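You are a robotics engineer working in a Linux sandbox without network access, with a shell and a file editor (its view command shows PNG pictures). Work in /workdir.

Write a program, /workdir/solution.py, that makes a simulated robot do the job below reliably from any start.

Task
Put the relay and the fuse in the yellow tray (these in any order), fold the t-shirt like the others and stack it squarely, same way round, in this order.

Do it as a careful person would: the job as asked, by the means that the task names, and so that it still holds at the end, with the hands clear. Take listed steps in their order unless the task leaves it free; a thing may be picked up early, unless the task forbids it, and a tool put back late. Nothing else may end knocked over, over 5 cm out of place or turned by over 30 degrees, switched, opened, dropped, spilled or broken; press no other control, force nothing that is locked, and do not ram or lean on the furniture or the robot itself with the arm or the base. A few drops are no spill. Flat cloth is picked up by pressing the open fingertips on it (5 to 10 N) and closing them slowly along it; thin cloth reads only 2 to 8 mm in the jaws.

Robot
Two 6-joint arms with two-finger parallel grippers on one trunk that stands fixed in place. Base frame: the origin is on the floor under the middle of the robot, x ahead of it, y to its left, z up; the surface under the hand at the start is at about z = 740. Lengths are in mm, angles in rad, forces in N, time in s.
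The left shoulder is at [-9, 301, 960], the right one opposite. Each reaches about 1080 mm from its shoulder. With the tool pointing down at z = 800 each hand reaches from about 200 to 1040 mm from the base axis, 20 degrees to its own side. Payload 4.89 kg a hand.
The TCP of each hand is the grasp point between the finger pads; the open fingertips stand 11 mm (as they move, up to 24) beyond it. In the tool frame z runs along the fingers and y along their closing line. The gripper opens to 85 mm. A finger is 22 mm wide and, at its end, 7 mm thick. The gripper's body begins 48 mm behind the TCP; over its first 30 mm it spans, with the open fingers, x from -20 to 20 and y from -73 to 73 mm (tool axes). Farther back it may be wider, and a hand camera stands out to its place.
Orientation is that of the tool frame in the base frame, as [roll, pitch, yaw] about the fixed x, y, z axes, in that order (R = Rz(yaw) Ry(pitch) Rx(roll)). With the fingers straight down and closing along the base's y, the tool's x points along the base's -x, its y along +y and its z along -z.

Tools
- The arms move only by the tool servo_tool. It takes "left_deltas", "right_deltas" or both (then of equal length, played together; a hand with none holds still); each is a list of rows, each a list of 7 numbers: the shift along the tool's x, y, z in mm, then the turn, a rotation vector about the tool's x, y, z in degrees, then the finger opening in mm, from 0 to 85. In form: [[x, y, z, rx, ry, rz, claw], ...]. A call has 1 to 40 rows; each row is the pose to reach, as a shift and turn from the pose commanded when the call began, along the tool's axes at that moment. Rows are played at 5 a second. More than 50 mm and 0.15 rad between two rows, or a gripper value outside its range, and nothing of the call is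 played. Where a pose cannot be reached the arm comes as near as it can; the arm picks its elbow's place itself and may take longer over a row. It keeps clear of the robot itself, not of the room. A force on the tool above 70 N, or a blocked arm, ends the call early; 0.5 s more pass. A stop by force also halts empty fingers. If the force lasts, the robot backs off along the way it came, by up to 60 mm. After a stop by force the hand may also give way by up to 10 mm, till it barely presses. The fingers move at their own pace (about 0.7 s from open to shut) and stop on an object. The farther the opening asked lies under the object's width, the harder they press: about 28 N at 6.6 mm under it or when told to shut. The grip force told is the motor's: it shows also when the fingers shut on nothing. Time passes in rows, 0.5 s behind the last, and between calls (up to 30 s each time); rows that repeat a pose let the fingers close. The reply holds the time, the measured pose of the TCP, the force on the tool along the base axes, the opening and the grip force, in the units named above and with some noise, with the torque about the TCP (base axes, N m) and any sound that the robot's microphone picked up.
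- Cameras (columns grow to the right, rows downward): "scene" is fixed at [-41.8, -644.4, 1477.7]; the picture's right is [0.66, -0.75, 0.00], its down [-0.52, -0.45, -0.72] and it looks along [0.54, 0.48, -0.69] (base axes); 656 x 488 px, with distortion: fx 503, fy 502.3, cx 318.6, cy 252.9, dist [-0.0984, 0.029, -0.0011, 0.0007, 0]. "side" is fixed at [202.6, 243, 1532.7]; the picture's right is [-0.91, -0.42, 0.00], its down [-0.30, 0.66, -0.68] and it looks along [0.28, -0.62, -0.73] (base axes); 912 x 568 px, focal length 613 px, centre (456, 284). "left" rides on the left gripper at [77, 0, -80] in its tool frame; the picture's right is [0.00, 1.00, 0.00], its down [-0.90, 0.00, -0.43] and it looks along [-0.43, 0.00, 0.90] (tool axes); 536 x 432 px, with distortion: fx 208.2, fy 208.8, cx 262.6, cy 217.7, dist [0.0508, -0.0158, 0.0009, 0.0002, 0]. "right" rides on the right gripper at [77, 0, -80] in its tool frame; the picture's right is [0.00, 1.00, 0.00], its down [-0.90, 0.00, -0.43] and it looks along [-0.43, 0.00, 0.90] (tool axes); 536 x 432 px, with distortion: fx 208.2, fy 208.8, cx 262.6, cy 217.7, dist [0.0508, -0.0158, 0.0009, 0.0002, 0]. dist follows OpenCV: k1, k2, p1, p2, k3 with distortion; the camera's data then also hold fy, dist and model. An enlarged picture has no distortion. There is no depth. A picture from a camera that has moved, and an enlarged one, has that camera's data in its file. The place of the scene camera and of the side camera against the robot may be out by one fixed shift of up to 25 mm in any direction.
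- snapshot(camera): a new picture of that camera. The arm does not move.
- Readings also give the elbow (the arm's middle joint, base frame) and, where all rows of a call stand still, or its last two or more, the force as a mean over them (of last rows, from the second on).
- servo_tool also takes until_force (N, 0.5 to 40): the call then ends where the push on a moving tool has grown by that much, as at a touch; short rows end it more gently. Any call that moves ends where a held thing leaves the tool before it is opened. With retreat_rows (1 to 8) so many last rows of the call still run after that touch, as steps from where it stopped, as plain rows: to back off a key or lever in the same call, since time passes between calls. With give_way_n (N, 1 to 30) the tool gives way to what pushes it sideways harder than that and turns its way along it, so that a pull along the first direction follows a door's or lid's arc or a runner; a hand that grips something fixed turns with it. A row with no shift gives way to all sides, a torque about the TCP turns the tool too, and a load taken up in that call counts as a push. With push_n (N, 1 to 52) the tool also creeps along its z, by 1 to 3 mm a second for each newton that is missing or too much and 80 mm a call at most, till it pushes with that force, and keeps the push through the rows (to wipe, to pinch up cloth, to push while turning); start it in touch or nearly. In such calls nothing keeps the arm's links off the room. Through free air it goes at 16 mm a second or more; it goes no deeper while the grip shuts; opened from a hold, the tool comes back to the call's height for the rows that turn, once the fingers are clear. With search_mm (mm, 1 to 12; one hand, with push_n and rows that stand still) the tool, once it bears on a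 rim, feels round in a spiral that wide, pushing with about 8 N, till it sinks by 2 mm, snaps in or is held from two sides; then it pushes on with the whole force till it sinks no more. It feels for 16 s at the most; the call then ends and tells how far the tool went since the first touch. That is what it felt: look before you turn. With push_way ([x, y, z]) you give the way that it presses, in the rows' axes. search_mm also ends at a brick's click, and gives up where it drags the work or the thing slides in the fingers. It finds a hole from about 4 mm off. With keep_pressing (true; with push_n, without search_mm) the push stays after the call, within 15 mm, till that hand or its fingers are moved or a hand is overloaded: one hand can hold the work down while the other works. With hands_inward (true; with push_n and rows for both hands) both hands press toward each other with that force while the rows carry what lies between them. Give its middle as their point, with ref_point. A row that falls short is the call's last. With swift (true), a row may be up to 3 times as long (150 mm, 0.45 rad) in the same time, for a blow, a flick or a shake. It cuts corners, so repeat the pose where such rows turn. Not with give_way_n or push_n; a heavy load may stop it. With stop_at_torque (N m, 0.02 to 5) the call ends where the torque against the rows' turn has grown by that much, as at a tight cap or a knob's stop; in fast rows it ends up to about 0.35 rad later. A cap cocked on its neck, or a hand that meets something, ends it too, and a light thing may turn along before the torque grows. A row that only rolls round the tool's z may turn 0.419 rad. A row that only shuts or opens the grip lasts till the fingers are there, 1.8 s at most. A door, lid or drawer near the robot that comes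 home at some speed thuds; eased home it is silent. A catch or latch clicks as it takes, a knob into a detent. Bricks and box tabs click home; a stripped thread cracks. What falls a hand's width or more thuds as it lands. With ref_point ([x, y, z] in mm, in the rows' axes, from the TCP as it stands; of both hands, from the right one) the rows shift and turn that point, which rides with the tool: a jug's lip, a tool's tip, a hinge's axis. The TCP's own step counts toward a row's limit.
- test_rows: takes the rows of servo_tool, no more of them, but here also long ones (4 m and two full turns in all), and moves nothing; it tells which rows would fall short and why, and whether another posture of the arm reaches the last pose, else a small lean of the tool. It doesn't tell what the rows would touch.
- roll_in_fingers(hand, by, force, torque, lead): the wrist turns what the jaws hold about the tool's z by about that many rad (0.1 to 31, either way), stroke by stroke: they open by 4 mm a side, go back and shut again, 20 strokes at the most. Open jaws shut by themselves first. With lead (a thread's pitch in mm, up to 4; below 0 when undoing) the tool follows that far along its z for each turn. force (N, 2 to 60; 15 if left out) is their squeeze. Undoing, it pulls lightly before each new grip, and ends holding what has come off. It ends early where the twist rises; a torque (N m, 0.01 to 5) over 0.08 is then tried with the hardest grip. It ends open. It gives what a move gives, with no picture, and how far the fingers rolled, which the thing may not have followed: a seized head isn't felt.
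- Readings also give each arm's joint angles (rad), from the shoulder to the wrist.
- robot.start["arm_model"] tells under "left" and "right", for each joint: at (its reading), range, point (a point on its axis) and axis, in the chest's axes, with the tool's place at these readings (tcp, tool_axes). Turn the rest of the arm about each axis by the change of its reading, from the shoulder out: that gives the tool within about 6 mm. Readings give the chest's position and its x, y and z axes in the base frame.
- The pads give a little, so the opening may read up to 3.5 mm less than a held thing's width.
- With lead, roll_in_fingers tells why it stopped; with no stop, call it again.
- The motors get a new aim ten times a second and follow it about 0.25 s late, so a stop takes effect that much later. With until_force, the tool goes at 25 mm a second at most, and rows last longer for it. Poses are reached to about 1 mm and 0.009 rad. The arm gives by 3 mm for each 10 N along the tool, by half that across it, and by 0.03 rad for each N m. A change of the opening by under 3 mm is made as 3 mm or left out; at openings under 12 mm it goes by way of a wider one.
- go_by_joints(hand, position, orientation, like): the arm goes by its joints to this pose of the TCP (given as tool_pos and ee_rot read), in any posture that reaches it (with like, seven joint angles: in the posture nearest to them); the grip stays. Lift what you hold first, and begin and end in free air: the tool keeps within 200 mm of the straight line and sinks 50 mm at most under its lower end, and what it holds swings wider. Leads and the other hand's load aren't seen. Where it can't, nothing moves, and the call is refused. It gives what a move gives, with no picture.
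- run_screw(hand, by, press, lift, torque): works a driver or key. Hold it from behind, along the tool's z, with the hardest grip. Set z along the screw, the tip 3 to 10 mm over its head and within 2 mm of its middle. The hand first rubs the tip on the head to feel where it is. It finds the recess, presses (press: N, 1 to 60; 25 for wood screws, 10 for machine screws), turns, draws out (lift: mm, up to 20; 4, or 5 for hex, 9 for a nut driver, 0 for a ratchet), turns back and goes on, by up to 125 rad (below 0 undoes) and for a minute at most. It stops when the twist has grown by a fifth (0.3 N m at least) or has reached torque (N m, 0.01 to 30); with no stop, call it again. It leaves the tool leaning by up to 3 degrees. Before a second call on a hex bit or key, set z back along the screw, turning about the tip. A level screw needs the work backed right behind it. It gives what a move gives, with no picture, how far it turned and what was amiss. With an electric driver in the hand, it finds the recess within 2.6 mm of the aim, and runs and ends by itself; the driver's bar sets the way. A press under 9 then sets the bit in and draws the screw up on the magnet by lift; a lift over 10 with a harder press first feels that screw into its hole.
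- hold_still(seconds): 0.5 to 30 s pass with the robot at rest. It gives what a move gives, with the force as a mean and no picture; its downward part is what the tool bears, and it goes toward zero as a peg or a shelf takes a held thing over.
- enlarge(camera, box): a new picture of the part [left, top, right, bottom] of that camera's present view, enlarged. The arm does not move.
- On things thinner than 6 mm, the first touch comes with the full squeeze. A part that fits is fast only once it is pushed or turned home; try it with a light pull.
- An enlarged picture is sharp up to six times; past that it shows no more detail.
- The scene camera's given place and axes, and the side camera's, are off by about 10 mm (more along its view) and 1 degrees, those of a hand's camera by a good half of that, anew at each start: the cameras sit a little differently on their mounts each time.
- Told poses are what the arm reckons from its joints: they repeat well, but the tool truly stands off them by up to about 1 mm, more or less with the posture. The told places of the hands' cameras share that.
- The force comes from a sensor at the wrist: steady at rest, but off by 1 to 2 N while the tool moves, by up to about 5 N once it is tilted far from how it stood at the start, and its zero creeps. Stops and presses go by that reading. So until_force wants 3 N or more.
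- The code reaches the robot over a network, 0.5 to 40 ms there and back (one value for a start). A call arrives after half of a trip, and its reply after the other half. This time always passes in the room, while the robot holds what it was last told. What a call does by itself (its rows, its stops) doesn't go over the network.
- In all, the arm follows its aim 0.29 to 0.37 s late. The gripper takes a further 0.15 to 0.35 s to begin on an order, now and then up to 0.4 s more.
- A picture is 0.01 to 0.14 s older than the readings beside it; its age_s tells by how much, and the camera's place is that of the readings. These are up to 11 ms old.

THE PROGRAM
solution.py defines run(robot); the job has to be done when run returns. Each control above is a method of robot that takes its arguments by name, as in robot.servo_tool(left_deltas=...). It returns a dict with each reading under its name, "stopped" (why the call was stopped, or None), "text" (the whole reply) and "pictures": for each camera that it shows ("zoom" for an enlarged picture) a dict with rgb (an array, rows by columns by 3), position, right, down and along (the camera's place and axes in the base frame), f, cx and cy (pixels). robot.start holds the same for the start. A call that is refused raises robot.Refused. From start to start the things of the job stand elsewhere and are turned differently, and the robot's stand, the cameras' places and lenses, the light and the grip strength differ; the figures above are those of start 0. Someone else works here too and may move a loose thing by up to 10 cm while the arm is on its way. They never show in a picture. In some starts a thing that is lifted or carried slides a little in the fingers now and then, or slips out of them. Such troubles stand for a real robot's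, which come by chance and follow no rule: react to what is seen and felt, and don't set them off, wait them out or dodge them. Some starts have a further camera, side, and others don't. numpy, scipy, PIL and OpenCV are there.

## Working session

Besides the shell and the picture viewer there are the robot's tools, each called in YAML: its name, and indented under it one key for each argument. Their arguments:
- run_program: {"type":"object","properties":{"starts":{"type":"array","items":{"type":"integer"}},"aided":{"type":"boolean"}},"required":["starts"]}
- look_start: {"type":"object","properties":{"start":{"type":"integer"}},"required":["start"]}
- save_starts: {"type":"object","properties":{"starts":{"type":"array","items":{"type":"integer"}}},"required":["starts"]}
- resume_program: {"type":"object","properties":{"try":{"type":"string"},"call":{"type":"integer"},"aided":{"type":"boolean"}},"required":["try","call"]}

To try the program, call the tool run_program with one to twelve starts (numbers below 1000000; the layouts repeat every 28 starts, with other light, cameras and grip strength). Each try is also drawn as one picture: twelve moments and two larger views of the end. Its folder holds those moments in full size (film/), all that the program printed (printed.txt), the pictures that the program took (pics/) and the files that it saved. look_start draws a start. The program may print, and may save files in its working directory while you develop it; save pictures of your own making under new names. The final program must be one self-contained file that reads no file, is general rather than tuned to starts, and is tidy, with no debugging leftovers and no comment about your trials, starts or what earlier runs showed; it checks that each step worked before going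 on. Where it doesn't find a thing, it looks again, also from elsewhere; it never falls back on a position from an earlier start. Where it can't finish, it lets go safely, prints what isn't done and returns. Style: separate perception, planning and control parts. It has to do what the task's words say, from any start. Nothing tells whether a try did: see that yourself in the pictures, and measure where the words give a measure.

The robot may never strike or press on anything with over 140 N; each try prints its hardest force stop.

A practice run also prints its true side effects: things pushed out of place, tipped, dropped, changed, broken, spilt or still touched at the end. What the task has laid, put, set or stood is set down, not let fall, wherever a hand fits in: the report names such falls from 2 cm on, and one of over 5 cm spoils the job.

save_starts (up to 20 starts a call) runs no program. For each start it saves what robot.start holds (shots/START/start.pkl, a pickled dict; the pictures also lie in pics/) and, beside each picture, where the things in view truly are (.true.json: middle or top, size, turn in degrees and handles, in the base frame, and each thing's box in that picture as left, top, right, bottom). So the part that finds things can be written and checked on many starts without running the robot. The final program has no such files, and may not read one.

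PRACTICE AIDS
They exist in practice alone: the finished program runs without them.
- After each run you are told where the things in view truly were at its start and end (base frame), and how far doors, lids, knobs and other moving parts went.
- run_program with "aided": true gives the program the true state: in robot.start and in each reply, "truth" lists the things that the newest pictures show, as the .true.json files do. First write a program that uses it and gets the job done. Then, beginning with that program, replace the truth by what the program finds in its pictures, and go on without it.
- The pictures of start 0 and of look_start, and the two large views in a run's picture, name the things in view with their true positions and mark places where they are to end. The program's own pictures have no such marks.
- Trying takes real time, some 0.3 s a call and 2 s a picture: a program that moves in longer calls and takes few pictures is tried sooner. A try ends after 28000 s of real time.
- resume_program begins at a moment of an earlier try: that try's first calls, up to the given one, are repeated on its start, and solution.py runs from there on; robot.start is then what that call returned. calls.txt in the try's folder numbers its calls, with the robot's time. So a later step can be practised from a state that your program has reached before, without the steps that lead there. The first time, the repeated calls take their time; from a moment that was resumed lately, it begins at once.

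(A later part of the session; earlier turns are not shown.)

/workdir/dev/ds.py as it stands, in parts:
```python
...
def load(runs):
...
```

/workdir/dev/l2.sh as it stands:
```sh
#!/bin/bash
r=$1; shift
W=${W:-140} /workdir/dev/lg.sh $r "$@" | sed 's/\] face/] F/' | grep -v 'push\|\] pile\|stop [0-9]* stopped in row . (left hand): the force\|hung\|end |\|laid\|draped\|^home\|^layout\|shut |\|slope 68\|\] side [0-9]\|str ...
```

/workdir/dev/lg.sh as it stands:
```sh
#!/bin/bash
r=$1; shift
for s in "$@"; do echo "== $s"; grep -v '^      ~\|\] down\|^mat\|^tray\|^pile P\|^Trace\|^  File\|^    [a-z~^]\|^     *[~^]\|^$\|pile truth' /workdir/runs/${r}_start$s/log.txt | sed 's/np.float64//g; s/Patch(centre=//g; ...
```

```bash
cd /workdir; ls; ls dev; ls runs | tail -30; ls runs/020_start20; cat runs/020_start20/printed.txt | tail -30; nproc; free -g
```

```text
dev
mk.sh
pics
runs
shots
sim
solution.py
src
src_v1
src_v2
src_v3
src_v4
src_v5
start0
view
col.py
ds.py
e1.py
e2.py
e3.py
e4.py
ends.py
fing.py
jtab.py
k.py
l2.sh
lg.sh
lib.py
lib0.py
lib1.py
mock0.py
mont.py
ortho.py
ov.py
pick.py
pics.py
seq.py
t_collar.py
t_crease.py
t_end.py
t_floor.py
t_kin.py
t_left.py
t_parts.py
t_pile.py
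t_pol.py
t_pol2.py
t_pol3.py
t_see.py
t_stack.py
t_wood.py
tucks.py
013_start6
014_start18
015_start2
016_start18
016_start2
016_start6
017_start16
017_start18
017_start2
017_start22
017_start23
017_start7
018_start14
018_start16
018_start18
018_start19
018_start22
018_start26
019_start12
019_start15
019_start2
019_start27
019_start5
019_start6
020_start0
020_start20
020_start21
020_start4
020_start7
020_start9
calls.txt
film
film.png
log.txt
n00.jpg
n01.jpg
n02.jpg
n03.jpg
n04.jpg
n05.jpg
n06.jpg
n07.jpg
n08.jpg
n09.jpg
n10.jpg
n11.jpg
n12.jpg
n13.jpg
n14.jpg
n15.jpg
n16.jpg
n17.jpg
n18.jpg
n19.jpg
n20.jpg
n21.jpg
n22.jpg
n23.jpg
n24.jpg
n25.jpg
n26.jpg
n27.jpg
n28.jpg
n29.jpg
n30.jpg
pics
printed.txt
solution.py
2
               total        used        free      shared  buff/cache   available
Mem:               3           0           3           0           0           3
Swap:              0           0           0
```

```bash
cd /workdir; W=150 dev/l2.sh 020 4 0 | cut -c1-170 | head -200; cat dev/jtab.py; python3 dev/jtab.py 17
```

```text
== 4
[#34 t=42.4 r65] parts done |
[#39 t=46.7 r72] berth ([760., 380.]), 0.0 |
[#43 t=53.9 r81] tray held | L 483 122 773 5 0 0 F-1,0,1 g2.9
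[#45 t=57.5 r89] tray set | L 760 317 773 -0 0 0 F-1,1,-1 g2.9
[#49 t=63.5 r97] tray ([759.4, 380.7]), 0.4 |
[#54 t=68.4 r107] collar 0.36 43767 ([ 653.2, -301.7]), (100.1) |
[#89 t=126.1 r932] collar 0.44 118233 ([432.8, 224.2]), (-125.6) |
[#89 t=126.1 r932] anew 0.44 -126 corner 0.83 [691.4 25. ] |
[#89 t=126.1 r932] tip left |
[#109 t=160.4 r1310] collar 0.59 196308 ([ 514.4, -399.1]), (119.4) |
[#110 t=160.4 r1311] F False 0.0153 |
 truth face False
[#127 t=185.3 r1550] collar 0.58 296739 ([ 464.2, -402.3]), (87.0) |
[#128 t=185.3 r1551] F True 0.0443 |
 truth face True
[#142 t=207.0 r1760] collar 0.70 310239 ([ 624.1, -404.8]), (90.9) |
[#143 t=207.0 r1761] F True 0.0487 |
 truth face True
[#143 t=207.0 r1761] flat? 0.5 [678. 678. 679.5] [231.5 228.5] [-219.5 -237.5] crease 0.000 |
[#156 t=231.1 r2008] tucked 0.69 ([607.1, -92.1]), (88.1) [358.5 360. 364.5] crease 0.055 |
[#172 t=274.1 r2082] tucked 0.67 ([608. , -90.9]), (88.3) [360. 361.5 361.5] crease 0.043 |
[#188 t=299.3 r2418] stacked [-16.9 -4.8 60.6 -4.6] neck 0.038 crease 0.075 0.010 |
[#189 t=299.3 r2419] TROUBLE cloth sticks out of the stack |
[#218 t=358.0 r2799] collar 0.45 43884 ([435.7, 43.7]), (27.4) |
[#253 t=412.6 r3677] collar 0.48 175878 ([ 446.6, -355.2]), (120.0) |
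[#253 t=412.6 r3677] anew 0.48 120 corner 0.43 [645.2 154. ] |
[#253 t=412.6 r3677] tip right |
[#274 t=446.3 r4041] collar 0.40 199683 ([430.3, 248.5]), (-107.6) |
[#274 t=446.3 r4041] anew 0.40 -108 corner 0.86 [764.9 76.6] |
[#274 t=446.3 r4041] tip left |
[#295 t=479.6 r4393] collar 0.40 220050 ([498.3, 239.6]), (-113.3) |
[#295 t=479.6 r4393] anew 0.40 -113 corner 0.82 [741.3 140. ] |
[#295 t=479.6 r4393] tip left |
[#315 t=512.5 r4679] collar 0.46 216927 ([723. , -90.5]), (157.6) |
[#315 t=512.5 r4679] anew 0.46 158 corner 0.87 [794.3 94.7] |
[#315 t=512.5 r4679] tip left |
ABORT
== 0
[#49 t=54.0 r82] parts done |
[#54 t=58.0 r90] berth ([705., 125.]), 0.0 |
[#58 t=65.2 r101] tray held | L 539 -106 773 0 0 0 F0,0,2 g2.8
[#60 t=68.2 r108] tray set | L 705 63 773 0 0 0 F-0,-1,-1 g2.8
[#64 t=74.1 r116] tray ([703.8, 128.2]), 0.1 |
[#69 t=78.9 r127] collar 0.36 45819 ([ 460.2, -652.3]), (72.6) |
[#99 t=131.8 r788] collar 0.68 201195 ([ 614.5, -134.8]), (-142.6) |
[#99 t=131.8 r788] anew 0.68 -143 corner 0.64 [ 703.9 -535.3] |
[#99 t=131.8 r788] tip right |
 stop 113 stopped in row 13 (right hand): the force on the tool changed by as much as was asked; the commanded pose now lies on the row's line, as far
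[#120 t=167.7 r1209] collar 0.48 175086 ([ 381.8, -571. ]), (137.7) |
[#120 t=167.7 r1210] anew 0.48 138 corner 0.54 [ 660. -279.9] |
[#120 t=167.7 r1210] tip right |
[#141 t=203.0 r1600] collar 0.44 122103 ([326.9, 46.8]), (-102.5) |
[#141 t=203.0 r1600] anew 0.44 -103 corner 0.64 [568.8 24.3] |
[#141 t=203.0 r1600] tip right |
[#162 t=237.3 r2170] collar 0.63 206802 ([ 596.6, -555.8]), (133.2) |
[#163 t=237.3 r2171] F True 0.0458 |
 truth face True
[#177 t=261.3 r2450] collar 0.65 294030 ([ 570. , -650.4]), (91.9) |
[#178 t=261.3 r2451] F True 0.0456 |
 truth face True
[#178 t=261.3 r2451] flat? 0.0 [678. 664.5 651. ] [237.5 225.5] [-203. -236.] crease 0.021 |
[#190 t=282.1 r2623] tucked 0.67 ([ 559.6, -339.8]), (90.6) [364.5 363. 361.5] crease 0.011 |
[#202 t=314.2 r2679] tucked 0.67 ([ 562.7, -340. ]), (90.9) [364.5 363. 361.5] crease 0.016 |
[#218 t=337.3 r2945] stacked [-10.7 11.4 -2.3 2.8] neck 0.043 crease 0.074 0.013 |
[#218 t=337.3 r2945] SUCCESS |
[#248 t=392.4 r3346] collar 0.34 45261 ([ 524.9, -324.3]), (152.1) |
[#255 t=405.5 r3596] TROUBLE the shirt is not to be seen | L 460 76 1100 -45 0 -25 F-0,1,-0 g6.9
unfold(sheet)))
[#261 t=414.1 r3729] collar 0.32 40959 ([585.1, -82.5]), (-134.6) |
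[#268 t=426.1 r3859] TROUBLE the shirt is not to be seen | L 460 76 1100 -43 0 -25 F1,0,0 g3.2
unfold(sheet)))
[#274 t=435.0 r3996] collar 0.29 45810 ([355.8, -79.6]), (-62.8) |
[#310 t=489.8 r4622] collar 0.53 151740 ([447.9, 21.5]), (-125.8) |
[#310 t=489.8 r4622] anew 0.53 -126 corner 0.65 [ 654.1 -326.6] |
[#310 t=489.8 r4622] tip right |
 stop 323 stopped in row 13 (left hand): the force on the tool changed by as much as was asked; the commanded pose now lies on the row's line, as far 
ABORT
import re,glob,sys
sys.path.insert(0,'/workdir/dev')
from ds import *
for run in sorted(glob.glob('/workdir/runs/0*_start*')):
    if not os.path.exists(run+'/log.txt') or int(run.split('/')[-1][:3])<int(sys.argv[1]): continue
    L=open(run+'/log.txt').read().split('\n'); F=None; st=False
    for i,l in enumerate(L):
        m=re.match(r'\[#(\d+) [^\]]*\] (.*)',l)
        if not m: continue
        t=m[2]
        def loc(F,j=None):
            j=i+1
            if not L[j].strip().startswith('~'): return ''
            c=np.array([[float(x) for x in w.split(',')] for w in L[j].split()[1:6]]); return ' '.join('%.0f,%.0f'%tuple(p) for p in F.local(c[:,:2])[:4])
        if t.startswith('tucked') and 'Patch' in t: F=patch(t); tk=loc(F)
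        if t.startswith('stack '): st=True; print(run[-11:],'tucked',tk)
        if st and t.startswith(('down','shut')):
            hs=re.findall(r'([LR]) (-?\d+) (-?\d+) (\d+) (-?\d+) (-?\d+) (-?\d+) F(\S+) g(\S+)',t)
            print('    ',t[:4],' | '.join('%s %s z%s lean%s,%s F%s g%s'%(h[0],F.local(vec(float(h[1]),float(h[2]))).round(),h[3],h[5],h[6],h[7],h[8]) for h in hs))
        if st and t.startswith('hung2'): print('     hung',re.findall(r'g\d\S*',t),L[i+1].strip()[:90])
        if t.startswith(('stacked','TROUBLE')) and st: st=False; print('     =>',t[:64])
018_start18 tucked 77,-243 74,233 177,244 113,-204
     down L [338. 140.] z765 lean0,-0 F-0,0,5 g43.2 | R [ 92. 140.] z762 lean0,-0 F-1,-0,7 g43.7
     shut L [337. 118.] z769 lean0,-0 F-1,-0,3 g6.5 | R [ 92. 118.] z766 lean0,-0 F-1,0,4 g6.5
018_start18 tucked 77,-243 74,233 177,244 113,-204
018_start18 tucked 77,-243 74,233 177,244 113,-204
     => stacked [-15.8  -7.2   2.    9.6] |
018_start22 tucked 108,-212 148,190 129,131 183,-217
     down L [324. 140.] z765 lean-0,-0 F-0,0,6 g44.4 | R [ 92. 140.] z767 lean-0,-0 F-2,-2,9 g44.0
     shut L [324. 118.] z769 lean-0,-0 F-1,-0,3 g5.2 | R [ 92. 118.] z771 lean-0,-0 F-3,-0,6 g8.0
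018_start22 tucked 108,-212 148,190 129,131 183,-217
018_start22 tucked 108,-212 148,190 129,131 183,-217
     => stacked [-16.7   5.8  -0.6  67.7] |
018_start22 tucked 108,-212 148,190 129,131 183,-217
     down L [-123.   28.] z809 lean0,-0 F-0,1,5 g45.6 | R [-328.  -82.] z812 lean0,-0 F-1,-0,5 g45.6
     shut L [-113.    9.] z813 lean0,-0 F-1,-2,2 g6.4 | R [-317. -102.] z816 lean0,-0 F-3,-1,3 g3.2
018_start22 tucked 108,-212 148,190 129,131 183,-217
018_start22 tucked 108,-212 148,190 129,131 183,-217
     => stacked [-13.9  10.5  55.7   5.8] |
019_start12 tucked 177,-212 168,180 166,210 135,-175
     down L [366. 140.] z765 lean0,-0 F0,1,6 g42.0 | R [ 92. 140.] z762 lean0,-0 F-1,-1,7 g44.0
     shut L [366. 118.] z769 lean0,-0 F0,-0,2 g3.6 | R [ 92. 118.] z766 lean0,-0 F-1,1,3 g4.1
     hung ['g2', 'g3.6', 'g4.1'] ~ 529,-284,859 500,-263,1042 536,-478,1139 561,-477,840 572,-616,1185 top 1346
     => stacked [-7.6 -2.5 94.8  0.9] neck 0.050 crease 0.156 0.029 |
019_start12 tucked 163,-221 158,130 141,150 118,-269
     down L [351. 140.] z765 lean0,0 F1,1,5 g44.0 | R [ 92. 140.] z762 lean0,0 F-1,-1,6 g45.6
     shut L [351. 118.] z769 lean0,0 F-1,1,3 g3.6 | R [ 92. 118.] z766 lean0,0 F-1,0,3 g3.6
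     hung ['g2', 'g3.6', 'g3.2'] ~ 508,-350,849 481,-308,1024 588,-488,1139 639,-498,847 649,-632,1190 top 1344
     => stacked [-12.3  -1.6  84.5  -1. ] neck 0.052 crease 0.139 0.013 
019_start15 tucked 109,-184 150,223 163,248 118,-179
     down L [363. 140.] z765 lean0,-0 F-0,0,4 g42.9 | R [ 92. 140.] z762 lean0,-0 F0,0,11 g44.1
     shut L [363. 118.] z769 lean0,-0 F-2,-1,2 g5.1 | R [ 92. 118.] z766 lean0,-0 F-3,0,9 g5.1
     hung ['g2', 'g4.8', 'g5.1'] ~ 516,-733,992 520,-693,1248 489,-651,1139 526,-629,853 555,-776,1196 top 1347
     => stacked [-9.3  2.7 20.7  7.1] neck 0.050 crease 0.076 0.000 |
/019_start2 tucked 137,-232 117,141 119,165 115,-161
     down L [347. 140.] z765 lean0,0 F-2,-0,6 g43.7 | R [ 92. 140.] z765 lean0,0 F-0,-0,7 g45.2
     shut L [346. 118.] z769 lean0,0 F-2,-1,4 g2.7 | R [ 92. 118.] z769 lean0,0 F-1,1,4 g3.9
     hung ['g2', 'g2.7', 'g3.9'] ~ 583,-585,961 602,-567,1320 551,-536,1160 595,-524,859 622,-652,1195 top 1349
     => stacked [-16.   13.    7.7   5.4] neck 0.027 crease 0.113 0.011 
/019_start5 tucked 167,-227 86,206 170,234 102,-147
     down L [343. 140.] z762 lean-0,-0 F-1,1,10 g44.4 | R [ 92. 140.] z765 lean-0,-0 F0,-0,4 g43.9
     shut L [343. 118.] z766 lean-0,-0 F-2,-0,8 g4.3 | R [ 92. 118.] z769 lean-0,-0 F-1,0,0 g4.3
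     hung ['g2', 'g3.6', 'g4.3'] ~ 392,-540,944 462,-591,1256 428,-536,1137 451,-533,853 477,-660,1210 top 1341
     => stacked [-7.9 -2.5 19.9  0.5] neck 0.057 crease 0.067 0.005 |
/019_start6 tucked 94,-225 89,217 194,305 110,-129
     down L [356. 140.] z763 lean0,-0 F1,0,5 g43.6 | R [ 92. 140.] z762 lean0,-0 F-2,-0,7 g43.6
     shut L [356. 118.] z768 lean0,-0 F-1,-1,4 g6.9 | R [ 92. 118.] z766 lean0,-0 F-1,1,4 g5.0
     hung ['g2', 'g5.3', 'g4.3'] ~ 504,-399,871 456,-320,1049 491,-509,1139 537,-507,855 557,-647,1198 top 1343
     => stacked [ 1.   7.1 40.7 -3.9] neck 0.049 crease 0.064 0.005 |
/020_start0 tucked 74,-269 45,209 137,245 107,-150
     down L [341. 140.] z765 lean0,-0 F0,1,5 g43.5 | R [111. 140.] z767 lean-0,0 F-1,-1,10 g44.0
     shut L [342. 118.] z769 lean0,-0 F-2,-0,4 g7.1 | R [111. 118.] z771 lean-0,0 F-3,0,7 g5.6
     hung ['g2', 'g5.2', 'g4.8'] ~ 507,-685,923 552,-720,1250 501,-632,1137 549,-613,848 576,-748,1199 top 1343
     => stacked [-10.7  11.4  -2.3   2.8] neck 0.043 crease 0.074 0.013 
020_start20 tucked 58,-187 58,214 169,255 99,-175
     down L [337. 140.] z762 lean-0,-0 F-0,1,7 g44.4 | R [103. 140.] z767 lean0,0 F-2,0,6 g44.0
     shut L [337. 118.] z766 lean-0,-0 F-1,0,6 g6.0 | R [102. 118.] z771 lean0,0 F-1,1,4 g7.6
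     hung ['g2', 'g4.8', 'g7.2'] ~ 524,-479,966 513,-473,1248 473,-372,1139 509,-399,853 540,-511,1208 top 1346
     => stacked [-8.8  0.3 -1.5  0.7] neck 0.042 crease 0.080 0.002 |
/020_start4 tucked 86,-243 55,194 152,252 124,-246
     down L [337. 140.] z765 lean-0,-0 F-1,2,7 g44.4 | R [102. 140.] z762 lean0,0 F-1,-1,7 g44.9
     shut L [337. 118.] z769 lean-0,-0 F-2,0,4 g7.2 | R [102. 118.] z766 lean0,0 F-1,0,4 g4.0
     hung ['g2', 'g6.0', 'g4.0'] ~ 458,-264,861 402,-219,1036 427,-365,1143 480,-347,834 485,-486,1185 top 1340
     => stacked [-16.9  -4.8  60.6  -4.6] neck 0.038 crease 0.075 0.010 
/020_start7 tucked 112,-249 58,213 176,244 104,-177
     down L [337. 140.] z765 lean-0,-0 F1,-1,6 g43.1 | R [102. 140.] z765 lean-0,-0 F0,-1,5 g45.1
     shut L [337. 118.] z769 lean-0,-0 F-2,0,3 g6.4 | R [102. 118.] z769 lean-0,-0 F-1,1,3 g5.9
     hung ['g2', 'g5.3', 'g5.3'] ~ 618,-498,923 603,-511,1257 546,-421,1143 602,-430,845 631,-541,1202 top 1347
     => stacked [-10.2  -1.3   1.6   1.9] neck 0.040 crease 0.035 0.000 
```

```bash
cd /workdir; python3 - <<'E'
import pickle,glob
s=pickle.load(open(sorted(glob.glob('shots/*/start.pkl'))[0],'rb'))
print(list(s)); print(s['text'][:3000])
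E
grep -il "limit\|too long\|time is up" runs/*/printed.txt | head; grep -rn "1200" src/*.py sim/*.py | head; tail -3 runs/020_start9/calls.txt | cut -c1-300
```

```text
['stopped', 'text', 'clock', 'left_tool_pos', 'left_ee_rot', 'left_contact_force', 'left_moment', 'left_finger_gap', 'left_grip_force', 'left_joint angles', 'left_elbow', 'right_tool_pos', 'right_ee_rot', 'right_contact_force', 'right_moment', 'right_finger_gap', 'right_grip_force', 'right_joint angles', 'right_elbow', 'chest position', 'chest axes', 'pictures', 'arm_model']
clock: 0.0
left_tool_pos: [560.3, -25.3, 1050.3]
left_ee_rot: [-3.141, 0.0, -3.141]
left_contact_force: [0.0, 0.0, 0.0]
left_moment: [0.0, 0.0, 0.0]
left_finger_gap: 85.3
left_grip_force: 0.0
left_joint angles: [0.527, 0.408, 0.0, 1.311, 1.719, 1.571, 0.527]
left_elbow: [202.1, 329.1, 1349.6]
right_tool_pos: [502.0, -564.6, 1117.3]
right_ee_rot: [-3.142, 0.002, 3.142]
right_contact_force: [0.0, 0.0, 0.0]
right_moment: [0.0, 0.0, 0.0]
right_finger_gap: 85.3
right_grip_force: 0.0
right_joint angles: [-0.609, -0.11, 0.0, 1.74, 1.632, 1.571, -0.609]
right_elbow: [26.0, -388.0, 1382.0]
chest position: [-0.1, 0.1, 960.0]
chest axes: [[1.0, 0.0004, 0.0], [-0.0004, 1.0, 0.0], [0.0, 0.0, 1.0]]
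runs/013_start24/printed.txt
runs/020_start21/printed.txt
runs/020_start7/printed.txt
src/f_job.py:23:        return pose((430, y), 1200, 0, self.hands.pose[hand][GAP])
src/f_job.py:37:                low = shifted(self.parked(hand), raised[hand][2] - 1200)
src/x5.py:128:        s.move({'left': [s.lookpose('left', s.mid + (-70, 200), 1200)]})
src/x6.py:107:    def park(s, h): return s.lookpose(h, vec(min(s.mid[0] - 70, 560), s.mid[1] + SIDE[h] * 450), 1200)
src/x6.py:133:            s.go(({'right': [(p + 60 * s.cdir, 900), (s.cen + 100 * s.cdir, 1200), (q + (170, 0), 1200, yaw + t)]}, 300)); s.say('hangs'); s.snap('left', 'scene', 'side')
sim/cloth.py:184:RV = J.array('RV', 'v', 12000); RA = J.array('RA', 'v', 12000); RB = J.array('RB', 'v', 12000); RT = J.array('RT', 'i', 20000, 3); RN = J.array('RN', 'i', 4)
sim/tz.py:16:    def w(sg): return [(*(c0+V(sg*half,-80)),900,0),(*(c0+V(sg*half,-180)),1200,0)]+[(*(c0+V(0,-180)+k*(setp-c0-V(0,-180))+sg*half*(Rz(k*90)@V(1,0,0))[:2]),H,k*90) for k in (.25,.5,.75,1)]
sim/world.py:50:        C.box(2, (*s.tray[:2], 720), (130, 170, 100), s.tray[2], 10, .4); C.box(3, (s.near + 810, -250, 1200), (200, 3000, 2000), 0, 12, .4)
319 488.0 s servo_tool
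320 490.5 s servo_tool
321 495.1 s servo_tool
```

```bash
cd /workdir; cat src/b_see.py; cat src/d_plan.py
```

```text
# ======================================================================================
# Perception: pictures and things
# ======================================================================================
UNKNOWN, MAT, CLOTH, YELLOW, RED, PALE = range(6)
MAT_COLOUR = vec(110, 145, 185)
# Outline of an open fingertip in its hand's camera (across and down, per unit of depth), and its depth.
FINGER = np.array([[0.496, 0.251], [0.46, 0.203], [0.39, 0.203], [0.363, 0.316], [0.37, 0.357], [0.415, 0.459]])
FINGER_DEPTH = 112.0


def sample(image, u, v, mode=cv2.INTER_LINEAR):
    """The image at the given columns and rows, in an array of any shape."""
    flat = np.zeros((2, -(-u.size // 1024) * 1024), np.float32)
    flat[:, :u.size] = u.ravel(), v.ravel()
    values = cv2.remap(image, flat[0].reshape(-1, 1024), flat[1].reshape(-1, 1024), mode)
    return values.reshape(flat.shape[1], -1)[:u.size].reshape(u.shape + image.shape[2:])


def along_outline(corners, step, closed=True):
    """Evenly spaced points on a polygon, with the normals that point to the right of its course."""
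    points, normals = [], []
    for a, b in zip(corners, np.roll(corners, -1, 0) if closed else corners[1:]):
        count = max(1, int(round(norm(b - a) / step)))
        points.append(a + np.outer((np.arange(count) + 0.5) / count, b - a))
        normals.append(np.tile(-across(unit(b - a)), (count, 1)))
    return np.vstack(points), np.vstack(normals)


def polish(cost, guess, steps):
    """The nearest minimum of a cost."""
    simplex = guess + np.vstack([0 * steps, np.diag(steps)])
    return minimize(cost, guess, method='Nelder-Mead', options=dict(initial_simplex=simplex, xatol=0.2, fatol=1e-3)).x


def disc(radius):
    return cv2.getStructuringElement(cv2.MORPH_ELLIPSE, (2 * int(radius) + 1,) * 2)


def grown(mask, radius):
    return (cv2.dilate if radius > 0 else cv2.erode)(mask.astype(np.uint8), disc(abs(radius))) > 0


def blobs(mask, least):
    """The connected parts of a mask that have at least so many pixels, largest first."""
    count, labels, stats, _ = cv2.connectedComponentsWithStats(mask.astype(np.uint8))
    order = sorted(range(1, count), key=lambda i: -stats[i, cv2.CC_STAT_AREA])
    return [labels == i for i in order if stats[i, cv2.CC_STAT_AREA] >= least]


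class View:
    """One picture: where its pixels look and what kind of surface each shows."""

    def __init__(self, picture, mount=(0.0, 0.0, 0.0, 0.0)):
        self.axes = np.array([picture[k] for k in ('right', 'down', 'along')], float)
        self.position = vec(*picture['position']) + vec(*mount[:3]) @ self.axes
        self.axes = Rotation.from_rotvec([0, 0, -mount[3]]).as_matrix() @ self.axes
        self.lens = np.array([[picture['f'], 0, picture['cx']],
                              [0, picture.get('fy', picture['f']), picture['cy']], [0, 0, 1]])
        self.dist = vec(*picture.get('dist', np.zeros(5)))
        rgb = cv2.GaussianBlur(np.asarray(picture['rgb'], np.float32), (0, 0), 0.6)
        blue = (rgb[..., 2] > 1.15 * rgb[..., 0]) & (rgb[..., 2] > 70)
        self.rgb = rgb * (MAT_COLOUR / np.median(rgb[blue], 0) if blue.mean() > 0.03 else np.ones(3)).astype('f4')
        hue, sat, self.value = cv2.split(cv2.cvtColor(self.rgb / 255, cv2.COLOR_RGB2HSV))
        hue, lit = (hue + 90) % 360 - 90, self.value > 0.2
        self.kind = np.select([(hue > 190) & (hue < 235) & (sat > 0.24) & (self.value > 0.3),
                               (hue > 9) & (hue < np.where(sat > 0.56, 30, 26)) & (sat > 0.42) & lit,
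                               (hue > 40) & (hue < 70) & (sat > np.where(self.value > 0.95, 0.36, 0.5)) & lit,
                               (hue > -30) & (hue < 5) & (sat > 0.38) & lit,
                               (sat <= 0.24) & (self.value > 0.55)], [MAT, CLOTH, YELLOW, RED, PALE]).astype(np.uint8)

    def pixels(self, x, y):
        k1, k2, p1, p2, k3 = self.dist.tolist()
        r2 = np.minimum(x * x + y * y, 4.0)
        bulge = 1 + r2 * (k1 + r2 * (k2 + r2 * k3))
        return ((x * bulge + 2 * p1 * x * y + p2 * (r2 + 2 * x * x)) * self.lens[0, 0] + self.lens[0, 2],
                (y * bulge + 2 * p2 * x * y + p1 * (r2 + 2 * y * y)) * self.lens[1, 1] + self.lens[1, 2])

    def project(self, xy, z):
        local = (xy - self.position[:2]) @ self.axes[:, :2].T + np.multiply.outer(z - self.position[2], self.axes[:, 2])
        depth = np.maximum(local[..., 2], 1e-3)
        return self.pixels(np.clip(local[..., 0] / depth, -9, 9), np.clip(local[..., 1] / depth, -9, 9))

    def kinds(self, xy, z):
        return sample(self.kind, *self.project(xy, z), cv2.INTER_NEAREST)

    def shade(self, xy, z):
        return np.log(sample(self.rgb[..., 1], *self.project(xy, z)) + 5)

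    def shows(self, xy, z):
        return sample(np.ones_like(self.kind), *self.project(xy, z), cv2.INTER_NEAREST) > 0

    def rays(self, mask):
        pixels = np.argwhere(mask)[:, None, ::-1].astype(np.float64)
        flat = cv2.undistortPoints(np.ascontiguousarray(pixels), self.lens, self.dist)[:, 0]
        return np.c_[flat, np.ones(len(flat))] @ self.axes

    def on_level(self, mask, z):
        """Where the marked pixels meet a level plane."""
        rays = self.rays(mask)
        return self.position[:2] + rays[:, :2] * (z - self.position[2]) / np.minimum(rays[:, 2:], -0.05)

    def mount_error(self):
        """Shift and roll of a hand's camera, from where its open fingertips show; None if unclear."""
        steps = np.arange(-0.11, 0.11, 0.002)
        shifts = np.stack(np.meshgrid(steps, steps), -1).reshape(-1, 1, 2)
        found = []
        for side in (-1, 1):
            points, normals = (a * (side, 1) for a in along_outline(FINGER, 0.012, closed=False))
            dark, light = (sample(self.value, *self.pixels(*np.moveaxis(points + shifts + s * normals, -1, 0)))
                           for s in (0.008, -0.008))
            score = np.tanh((light - dark) / 0.2).mean(1) - 0.5 * dark.mean(1)
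            if score.max() < 0.45:
                return None
            found.append(shifts[score > score.max() - 0.02].mean((0, 1)))
        middle, spread = (found[0] + found[1]) / 2, (found[1] - found[0]) / 0.8
        shift = FINGER_DEPTH * vec(-middle[0] - 0.28 * spread[1], 0.28 * spread[0] - middle[1], spread[0])
        return np.r_[shift, -spread[1]]


class Patch(namedtuple('Patch', 'centre angle length width')):
    """A rectangle on the table; its length runs along its angle."""

    def local(self, xy):
        return (xy - self.centre) @ np.array([way(self.angle), way(self.angle + 90)]).T

    def point(self, ahead, left):
        return self.centre + ahead * way(self.angle) + left * way(self.angle + 90)

    def points(self, local):
        return self.centre + local @ np.array([way(self.angle), way(self.angle + 90)])

    def outside(self, xy):
        """How far points lie outside of it; negative inside."""
        return (abs(self.local(xy)) - vec(self.length, self.width) / 2).max(-1)

    def nearest(self, xy, margin):
        """The nearest point that lies inside by a margin."""
        half = vec(self.length, self.width) / 2 - margin
        return self.point(*np.clip(self.local(xy), -half, half))

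    def corners(self):
        return np.array([self.point(a * self.length / 2, b * self.width / 2)
                         for a, b in ((1, -1), (1, 1), (-1, 1), (-1, -1))])

    @staticmethod
    def around(points):
        centre, (a, b), angle = cv2.minAreaRect(points.astype(np.float32))
        return Patch(vec(*centre), wrap(angle + 90 * (b > a), 180), max(a, b), min(a, b))


class Chart:
    """A level grid over a part of the table."""

    def __init__(self, low, high, step):
        self.low, self.step = vec(*low), step
        self.xy = np.stack(np.meshgrid(*(np.arange(a, b, step) for a, b in zip(low, high)), indexing='ij'), -1)

    def read(self, image, xy, mode=cv2.INTER_NEAREST):
        cells = (xy - self.low) / self.step
        return sample(image, cells[..., 1], cells[..., 0], mode)

    @classmethod
    def over(cls, patch, margin, step):
        return cls(patch.corners().min(0) - margin, patch.corners().max(0) + margin, step)

    def outline(self, mask):
        """The outer border of a mask, counter-clockwise."""
        found = cv2.findContours(mask.astype(np.uint8), cv2.RETR_EXTERNAL, cv2.CHAIN_APPROX_NONE)[0]
        return self.low + self.step * max(found, key=len)[:, 0, ::-1]


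def find_mat(views):
    """The blue mat, whose edges run along the base's axes."""
    chart = Chart((0, -1700), (1600, 1100), 5.0)
    parts = blobs(grown(grown(np.any([v.kinds(chart.xy, TABLE) == MAT for v in views], 0), -2), 5), 6000)
    if not parts:
        return None
    rows, columns = (np.flatnonzero(n > 0.25 * n.max())[[0, -1]] for n in (parts[0].sum(1), parts[0].sum(0)))
    low, high = chart.xy[rows[0] + 3, columns[0] + 3], chart.xy[rows[1] - 3, columns[1] - 3]
    return Patch((low + high) / 2, 0.0, *(high - low))


def find_tray(views, mat):
    """The tray's rim, from the view that shows it best."""
    found = []
    for view in views:
        for part in blobs(view.kind == YELLOW, 300)[:3]:
            rim = Patch.around(view.on_level(part, TABLE + 27))
            cut = part[[0, -1]].any() or part[:, [0, -1]].any()
            if not cut and mat.outside(rim.centre) < 120 and 145 < rim.length < 215 and 110 < rim.width < 175:
                found.append((norm(view.position[:2] - rim.centre), rim))
    return min(found, key=lambda f: f[0])[1] if found else None


def find_parts(view, name, mat):
    """All that may be the relay or the fuse, as (flaw, outline), best first."""
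    kind, ground = view.kind, np.isin(view.kind, (MAT, YELLOW))
    redness = (view.rgb[..., 0] - view.rgb[..., 1]) / (view.rgb.sum(-1) + 30)
    enclosed = grown(grown(ground, 22), -23)
    seeds = [kind == RED, np.isin(kind, (RED, CLOTH))] if name == 'relay' else [grown(grown((kind == PALE) & enclosed, -1), 1)]
    seeds.append(grown(grown(~ground & enclosed, -2), 2))
    found = []
    for part in (p for mask in seeds for p in blobs(grown(grown(mask, 2), -2), 14)[:40]):
        if part.sum() > 9000 or part[[0, -1]].any() or part[:, [0, -1]].any():
            continue
        hull = cv2.convexHull(np.ascontiguousarray(np.argwhere(part)[:, ::-1]).astype(np.int32))
        part = cv2.fillConvexPoly(np.zeros(kind.shape, np.uint8), hull, 1) > 0
        points = view.on_level(part, TABLE + (19 if name == 'relay' else 23))
        box = Patch.around(points)._replace(centre=points.mean(0))
        if mat.outside(box.centre) > 60 or not (13 < box.width < 55 and box.length < 95):
            continue
        near = grown(part, 2 + 0.12 * np.sqrt(part.sum()))
        ring = near & ~grown(part, 1)
        grey = (kind == UNKNOWN) & (view.value < 0.38) & (abs(redness) < 0.03)
        red = (redness[part] > 0.08).mean()
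        flaw = 3 * grey[near].mean() + 0.5 * (1 - ground[ring].mean()) + (kind[ring] == CLOTH).mean()
        if name == 'relay':
            flaw += abs(box.width - 30) / 25 + 4 * max(0, 0.4 - red) + 0.5 * ((kind[part] == PALE).mean() < 0.02)
        else:
            flaw += abs(box.width - 23) / 20 + 4 * red + 2 * max(0, 0.5 - (kind[part] == PALE).mean())
            flaw += 6 * np.isin(kind[grown(part, 2)], (RED, CLOTH)).mean()
        if flaw < 0.75:
            found.append((flaw + norm(box.centre - view.position[:2]) / 2000, box))
    return sorted(found, key=lambda f: f[0])


def find_pile(views, mat, guess=None, level=PILE_TOP):
    """The folded shirts: the rectangle that has cloth inside and none around it. It points the way of the guess."""
    chart = Chart.over(guess or mat, 170, 3.0)
    kinds = [v.kinds(chart.xy, level) for v in views]
    bare = np.any([k == MAT for k in kinds], 0)
    cloth = np.any([k == CLOTH for k in kinds], 0) & ~bare
    bare |= ~cloth & np.any([v.shows(chart.xy, level) for v in views], 0)
    depth = ndimage.distance_transform_edt(grown(grown(cloth, 2), -2)) * chart.step
    if guess:
        depth *= norm(chart.xy - guess.centre, axis=-1) < 160
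    if depth.max() < 0.4 * PACKET[1]:
        return None
    field = cv2.GaussianBlur(cloth.astype('f4') - bare, (0, 0), 2.0)

    def misfit(p):
        points, normals = along_outline(Patch(p[:2], p[2], *PACKET).corners(), 12.0)
        return sum((chart.read(field, points + d * normals, cv2.INTER_LINEAR)
                    - chart.read(field, points - d * normals, cv2.INTER_LINEAR)).mean() for d in (7, 14, 28)) / 6

    seeds = chart.xy[depth > 0.85 * depth.max()]
    tries = [np.r_[xy, a] for xy in seeds[::len(seeds) // 25 + 1] for a in range(-90, 90, 10)]
    best = min((polish(misfit, p, vec(10, 10, 3)) for p in sorted(tries, key=misfit)[:4]), key=misfit)
    ahead = guess.angle if guess else 0.0
    return Patch(best[:2], ahead + wrap(best[2] - ahead, 180), *PACKET) if misfit(best) < -0.5 else None


def collar_first(view, pile):
    """The pile, pointing to the end at which its collar shows."""
    def pattern(sense):
        shade = view.shade(pile.points(Chart((60, -80), (150, 80), 2.0).xy * (sense, 1)), PILE_TOP)
        return np.percentile(cv2.GaussianBlur(shade, (0, 0), 8) - cv2.GaussianBlur(shade, (0, 0), 1.5), 95)

    return pile if 1.3 * pattern(1) > pattern(-1) else pile._replace(angle=wrap(pile.angle + 180))


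class Floor(Chart):
    """How much room each spot has to the wall and to what stands on the mat or left of it, the tray apart."""

    def __init__(self, views, mat, tray):
        half = vec(mat.length, mat.width) / 2
        super().__init__(mat.centre - half - 400, mat.centre + half + 400, 4.0)
        ahead, left = np.moveaxis(self.xy - mat.centre - half, -1, 0)
        free = np.any([np.isin(v.kinds(self.xy, TABLE), (MAT, CLOTH)) for v in views], 0)
        seen = np.any([v.shows(self.xy, TABLE) for v in views], 0)
        taken = grown(grown(seen & ~free & (mat.outside(self.xy) < -20) & (tray.outside(self.xy) > 30), -4), 4)
        colour = np.log(sample(views[0].rgb, *views[0].project(self.xy, TABLE)) + 5)
        tone = colour - np.median(colour[(abs(left - 55) < 25) & (abs(ahead + half[0]) < 250)], 0)
        plain = (abs(tone[..., 1]) < 0.22) & (abs(tone[..., 0] - tone[..., 2]) < 0.11)
        taken |= ~plain & ~free & (left > 30) & (tray.outside(self.xy) > 30)
        self.room = ndimage.distance_transform_edt(~taken & (ahead < 0)).astype('f4') * self.step

    def __call__(self, xy):
        return self.read(self.room, xy)


# ======================================================================================
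# Planning: where the hands go
# ======================================================================================
CAMERA = vec(77, 0, -80)
CAMERA_AXES = np.array([[0, 1, 0], [-0.903, 0, -0.43], [-0.43, 0, 0.903]])


def camera_pose(arm, xy, z, yaw=0.0, lean=0.0, gap=85.0):
    """The pose that puts a hand's camera at a place; it then looks along yaw, 25 degrees more than lean from down."""
    p = pose(xy, z, yaw, gap, lean * way(yaw))
    p[:3] -= tool_axes(p[None])[0] @ CAMERA
    return p


def lookout(arm, xy, distance, yaw=0.0):
    """The pose in reach from which a hand's camera looks most steeply at a spot on the table."""
    for slant in range(10, 70, 4):
        eye = xy - distance * np.sin(np.radians(slant)) * way(yaw)
        p = camera_pose(arm, eye, TABLE + distance * np.cos(np.radians(slant)), yaw, slant - 14.0)
        if p[0] < 330 or arm.stretch(p[:3], p[LEAN]) < arm.FARTHEST - 10:
            break
    return p


def overlook(arm, points, z, wall):
    """The pose from which a hand's camera sees these points best, past its fingers; and how good that is."""
    centre = points.mean(0)
    heading = arm.heading(centre)
    turn, lean, back, height = (a.ravel() for a in np.meshgrid(
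        (-90, -45, 0, 45, 90), np.arange(-30, 31, 10), np.arange(-60, 301, 60), (380, 450, 520, 600)))
    eyes = np.c_[centre - np.outer(back, way(heading)), z + height]
    poses = np.c_[eyes, heading + turn, np.outer(lean, way(heading)), np.full(len(turn), 85.0)]
    axes = tool_axes(poses)
    poses[:, :3] -= axes @ CAMERA
    seen = (np.c_[points, np.full(len(points), z)] - eyes[:, None]) @ axes @ CAMERA_AXES.T
    x, y = np.moveaxis(seen[..., :2] / np.maximum(seen[..., 2:], 1), -1, 0)
    hidden = np.maximum(np.max([abs(x) - 1.15, y - 0.19, -0.97 - y], 0).max(1), 0)
    room, links = arm.shape(poses)
    score = -900 * hidden - abs(back) / 4 - height / 10 - abs(turn) / 5 - abs(lean) / 4
    score -= 1000 * ((room < 12) | (wall_room(links, wall) < 10) | (arm.stretch(poses[:, :3], poses[:, LEAN]) < arm.NEAREST))
    return score.max(), poses[np.argmax(score)]


def nearest_yaw(arm, xy, closing, prefer=0.0):
    """The yaw that closes the fingers along a direction, nearest to the preferred turn of the wrist."""
    middle = arm.heading(xy) + prefer
    return middle + wrap(closing - 90 - middle, 180)


def part_grasp(arm, part, square, neighbours):
    """A grasp across a small part that keeps the fingers away from what stands near it."""
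    options = []
    for turn in (0, 90) if square else range(0, 180, 15):
        closing = part.angle + 90 + turn
        span = part.width if turn == 0 or not square else part.length
        p = pose(part.centre, TABLE + 27, nearest_yaw(arm, part.centre, closing), min(85, span + 26))
        fingers = part.centre + np.outer([-1.4, -1, 1, 1.4], way(closing)) * (p[GAP] / 2 + 5)
        free = min([n.outside(fingers).min() for n in neighbours] + [30])
        options.append((free - abs(p[YAW] - arm.heading(p)) / 20 - span / 2, p))
    return max(options, key=lambda o: o[0])[1]


def stages(start, goal, count):
    """So many places of a rectangle on the straight way to a goal, turning as little as its shape allows."""
    turn = wrap(goal.angle - start.angle, 180)
    return [start._replace(centre=start.centre + k * (goal.centre - start.centre), angle=start.angle + k * turn)
            for k in np.linspace(0, 1, count)]


def tray_berth(arm, tray, mat, room):
    """The place farthest to the left to which the tray can be carried, to stand along the mat's edge."""
    rim = tray.local(along_outline(tray.corners(), 20.0)[0])
    least = min(18.0, room(tray.points(rim)).min() - 2)
    corner = mat.point(-mat.length / 2, mat.width / 2)
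    spots = Chart(corner + (110, -70), corner + (520, 80), 10.0).xy.reshape(-1, 2)
    spots = spots[abs(norm(spots - (0, tray.width / 2) - arm.base[:2], axis=1) - 640) < 265]
    for xy in spots[np.argsort(0.06 * abs(spots[:, 0] - tray.centre[0]) - spots[:, 1])]:
        goal = tray._replace(centre=xy, angle=0.0)
        if room(goal.points(rim)).min() > 18 and all(room(s.points(rim)).min() > least for s in stages(tray, goal, 8)):
            return goal
    return tray


def tray_course(arm, tray, goal):
    """The poses by which a hand on the middle of a long wall takes the tray to a goal."""
    options = []
    for side in (1, -1):
        places = stages(tray, goal, 7)
        spots = np.array([p.point(0, side * (p.width / 2 - 3)) for p in places])
        yaws = nearest_yaw(arm, spots[3], places[3].angle + 90) + vec(*(p.angle - places[3].angle for p in places))
        strain = np.maximum(0, abs(norm(spots - arm.base[:2], axis=1) - 640) - 270).max()
        options.append((10 * strain + spots[:, 1].max(), [pose(xy, TABLE + 33, yaw, 38) for xy, yaw in zip(spots, yaws)]))
    return min(options, key=lambda o: o[0])[1]


def plane(z):
    """Level points from complex numbers."""
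    return np.stack([z.real, z.imag], -1)


class Pushes:
    """The pushes that slide the pile: open fingers bear on an edge; off its middle they turn the pile too."""
    GYRATION = 140.0

    def __init__(self, arm, mat, room):
        self.arm, self.mat, self.room = arm, mat, room
        side, share = (a.ravel() for a in np.meshgrid(np.arange(4), np.linspace(-1, 1, 7)))
        depth, half = vec(*PACKET)[side % 2] / 2, vec(*PACKET)[1 - side % 2] / 2 - 60
        travel = np.arange(0.0, 346, 15)
        self.normal = 1j ** side
        self.contact = self.normal * (depth + 11 + 1j * share * half)
        self.turn = np.outer(share * half / self.GYRATION ** 2, travel)
        self.shift = -self.normal[:, None] * travel * np.exp(0.5j * self.turn) * np.sinc(self.turn / 2 / np.pi)
        box = Patch(vec(0, 0), 0.0, *PACKET).corners()
        self.border = np.vstack([box, along_outline(box, 62.0)[0]]) @ (1, 1j)

    def leeway(self, centres, angles):
        """How far the pile is from what it must not touch, and from tipping off the table."""
        room = self.room(plane(centres[..., None] + np.exp(1j * angles)[..., None] * self.border)).min(-1)
        near, right = self.mat.corners().min(0)
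        return np.min([room - 18, centres.real - near - 65, centres.imag - right - 30], 0)

    def expand(self, centres, angles, least):
        """The pile's poses along every push from these, and which of them can be had."""
        frames = np.exp(1j * angles)[:, None, None]
        centres, angles = centres[:, None, None] + frames * self.shift, angles[:, None, None] + self.turn
        hands = centres + np.exp(1j * angles) * self.contact[:, None]
        hands[..., :1] += 30 * frames * self.normal[:, None]
        fingers = hands[..., None] + (1j * np.exp(1j * angles) * self.normal[:, None])[..., None] * vec(-50, 0, 50)
        out = abs(hands - complex(*self.arm.base[:2]))
        good = (self.leeway(centres, angles) > least) & (self.room(plane(fingers)).min(-1) > 22) & (out > 362) & (out < 915)
        return centres, angles, np.logical_and.accumulate(good, -1) & (np.arange(good.shape[-1]) > 0)

    def best(self, pile, strain):
        """The first of the pushes that lower a strain most, as (push, steps); None if none pays."""
        centres, angles = np.array([complex(*pile.centre)]), np.radians([pile.angle])
        least = min(0.0, self.leeway(centres, angles)[0] - 5)
        spent, firsts, best = np.zeros(1), None, (strain(centres, angles)[0], None)
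        for _ in range(4):
            centres, angles, good = self.expand(centres, angles, least)
            if not good.any():
                break
            origin, push, steps = np.nonzero(good)
            centres, angles, spent = centres[good], angles[good], spent[origin] + 7 + steps / 4
            firsts = np.c_[push, steps] if firsts is None else firsts[origin]
            cost = spent + strain(centres, angles)
            order = np.argsort(cost)[:30000]
            if cost[order[0]] < best[0]:
                best = cost[order[0]], firsts[order[0]]
            cells = np.round(np.c_[plane(centres[order]) / 45, angles[order] / 0.25])
            keep = order[np.sort(np.unique(cells, axis=0, return_index=True)[1])[:260]]
            centres, angles, spent, firsts = centres[keep], angles[keep], spent[keep], firsts[keep]
        return best[1]

    def course(self, pile, push, steps):
        """The hand's poses before, along and after a push, and where the pile should then be."""
        frame, turns = np.exp(1j * np.radians(pile.angle)), self.turn[push, :steps + 1]
        centres = complex(*pile.centre) + frame * self.shift[push, :steps + 1]
        spots = plane(centres + frame * np.exp(1j * turns) * self.contact[push])
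        normals = plane(frame * np.exp(1j * turns) * self.normal[push])
        spots = np.vstack([spots[0] + 30 * normals[0], spots, spots[-1] + 20 * normals[-1]])
        yaws = angle_of(-normals[0]) + np.degrees(np.r_[0, turns, turns[-1]])
        spin = (yaws - self.arm.heading(spots))[len(yaws) // 2]
        yaws += wrap(spin, 360 if abs(wrap(spin)) < 112 else 180) - spin
        return [pose(xy, TABLE + 17, yaw, 85) for xy, yaw in zip(spots, yaws)], \
            pile._replace(centre=plane(centres[-1]), angle=pile.angle + np.degrees(turns[-1]))
```

```bash
cd /workdir; cat dev/tucks.py; grep -n "def tuck_course" -A7 src_v3/d2_plan.py src_v4/d2_plan.py | cut -c1-200; grep -h "short" runs/020_start9/log.txt | head -3 | cut -c1-1500; grep -n "reach" runs/020_start9/log.txt | cut -c1-400; python3 dev/tucks.py runs/020_start0 runs/020_start4 runs/020_start7 runs/020_start20 runs/019_start6 runs/019_start5
```

```text
import sys; sys.path.insert(0,'/workdir/dev')
from ds import *
ims=[]
for run in sys.argv[1:]:
    run='/workdir/runs/'+run; S=shots(run); L=open(run+'/log.txt').read().split('\n')
    for i,l in enumerate(L):
        m=re.match(r'\[#(\d+) [^\]]*\] (tucked.*)',l)
        if not m or not any(' stack ' in x for x in L[i+1:i+4]): continue
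        n=int(m[1]); F=patch(m[2]); p=S[n]; e=View(pic(p)).mount_error(); v=View(pic(p),np.zeros(4) if e is None else e)
        loc=Chart((-30,-270),(400,330),1.4).xy; sh=v.shade(F.points(loc),TABLE+8); hp=sh-cv2.GaussianBlur(sh,(0,0),22)
        k=v.kinds(F.points(loc),TABLE+8)==CLOTH; w=cv2.GaussianBlur(k.astype('f4'),(0,0),22)+1e-3; hp=cv2.GaussianBlur(sh,(0,0),1.5)-cv2.GaussianBlur(sh*k,(0,0),22)/w
        im=cv2.cvtColor((np.clip(128+hp*900,0,255)*k).astype('u1'),cv2.COLOR_GRAY2BGR); px=lambda a,b:(int((b+270)/1.4),int((a+30)/1.4))
        if L[i+1].strip().startswith('~'):
            c=F.local(np.array([[float(x) for x in w.split(',')] for w in L[i+1].split()[1:6]])[:,:2])
            for j,q in enumerate(c[:4]): cv2.circle(im,px(*q),4,(0,0,255) if j<2 else (255,100,0),2)
        cv2.line(im,px(102,118),px(102,162),(0,255,0),1); cv2.putText(im,run[-11:],(3,14),0,.5,(0,255,255)); ims.append(im)
sheet_of(ims,4,'/workdir/view/a.jpg')
src_v3/d2_plan.py:165:    def tuck_course(self, start, short):
src_v3/d2_plan.py-166-        """Lifts the flat shirt by a line across it and lays it down over its hem, which points toward the tray."""
src_v3/d2_plan.py-167-        y = min(self.left - 42, 160) - short
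src_v3/d2_plan.py-168-        profile = V.get('tuck', [(345, 315), (270, 235), (170, 135), (70, 45), (0, 0)])
src_v3/d2_plan.py-169-        course = draped(Bar(vec(start.middle[0], y), 0.0, TABLE + 16), vec(0, 1), profile, 20)
src_v3/d2_plan.py-170-        return lifted(start, course[0]) + course[1:]
src_v3/d2_plan.py-171-
src_v3/d2_plan.py-172-    def stack_course(self, start, offset):
--
src_v4/d2_plan.py:175:    def tuck_course(self, start, _, short):
src_v4/d2_plan.py-176-        """Lifts the flat shirt by a line across it and lays it down over its hem, which points toward the tray."""
src_v4/d2_plan.py-177-        y = min(self.left - 42, 160) - short
src_v4/d2_plan.py-178-        profile = V.get('tuck', [(345, 315), (270, 235), (170, 135), (70, 45), (0, 0)])
src_v4/d2_plan.py-179-        course = draped(Bar(vec(start.middle[0], y), 0.0, TABLE + 16), vec(0, 1), profile, 20)
src_v4/d2_plan.py-180-        return lifted(start, course[0]), course[1:]
src_v4/d2_plan.py-181-
src_v4/d2_plan.py-182-    def stack_course(self, start, offset):
[#139 t=203.9 real=1740] tuck 22 {'short': 0} {'right': ([582.3, -62.7, 762.5,   3.8,   0. ,   0. ,  44. ]), 'left': ([913.8, -40.7, 765.1,   3.8,  22. ,   1.5,  44. ])} |
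   short 150 clock: 221.4
[#151 t=221.4 real=1979] TROUBLE a move was cut short: out of reach | L 918 280 820 0 5 -28 F-2,0,-0 g28.1 R 575 264 814 0 5 -15 F1,-0,0 g28.1
107:[#151 t=221.4 real=1979] TROUBLE a move was cut short: out of reach | L 918 280 820 0 5 -28 F-2,0,-0 g28.1 R 575 264 814 0 5 -15 F1,-0,0 g28.1
127:<run_path>.Trouble: a move was cut short: out of reachTraceback (most recent call last):
  File "/workdir/dev/tucks.py", line 5, in <module>
    run='/workdir/runs/'+run; S=shots(run); L=open(run+'/log.txt').read().split('\n')
                                ~~~~~^^^^^
  File "/workdir/dev/ds.py", line 8, in shots
    calls=[l.split() for l in open(run+'/calls.txt')]
                              ~~~~^^^^^^^^^^^^^^^^^^
FileNotFoundError: [Errno 2] No such file or directory: '/workdir/runs/runs/020_start0/calls.txt'
```

```bash
cd /workdir; grep -A22 "short 150" runs/020_start9/log.txt | cut -c1-400 | tail -8;  python3 dev/tucks.py 020_start0 020_start4 020_start7 020_start20 019_start6 019_start5 019_start12
```

```text
  File "solution.py", line 1906, in fold_and_stack
    return self.attempt()
           ~~~~~~~~~~~~^^
  File "solution.py", line 1898, in attempt
    sheet, frame, _ = self.sight_tucked(self.tuck_hem(*self.unfold(sheet)))
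                                        ~~~~~~~~~~~~~^^^^^^^^^^^^^^^^^^^^^
  File "solution.py", line 1845, in tuck_hem
    self.lay(held, up, down, 260)
```

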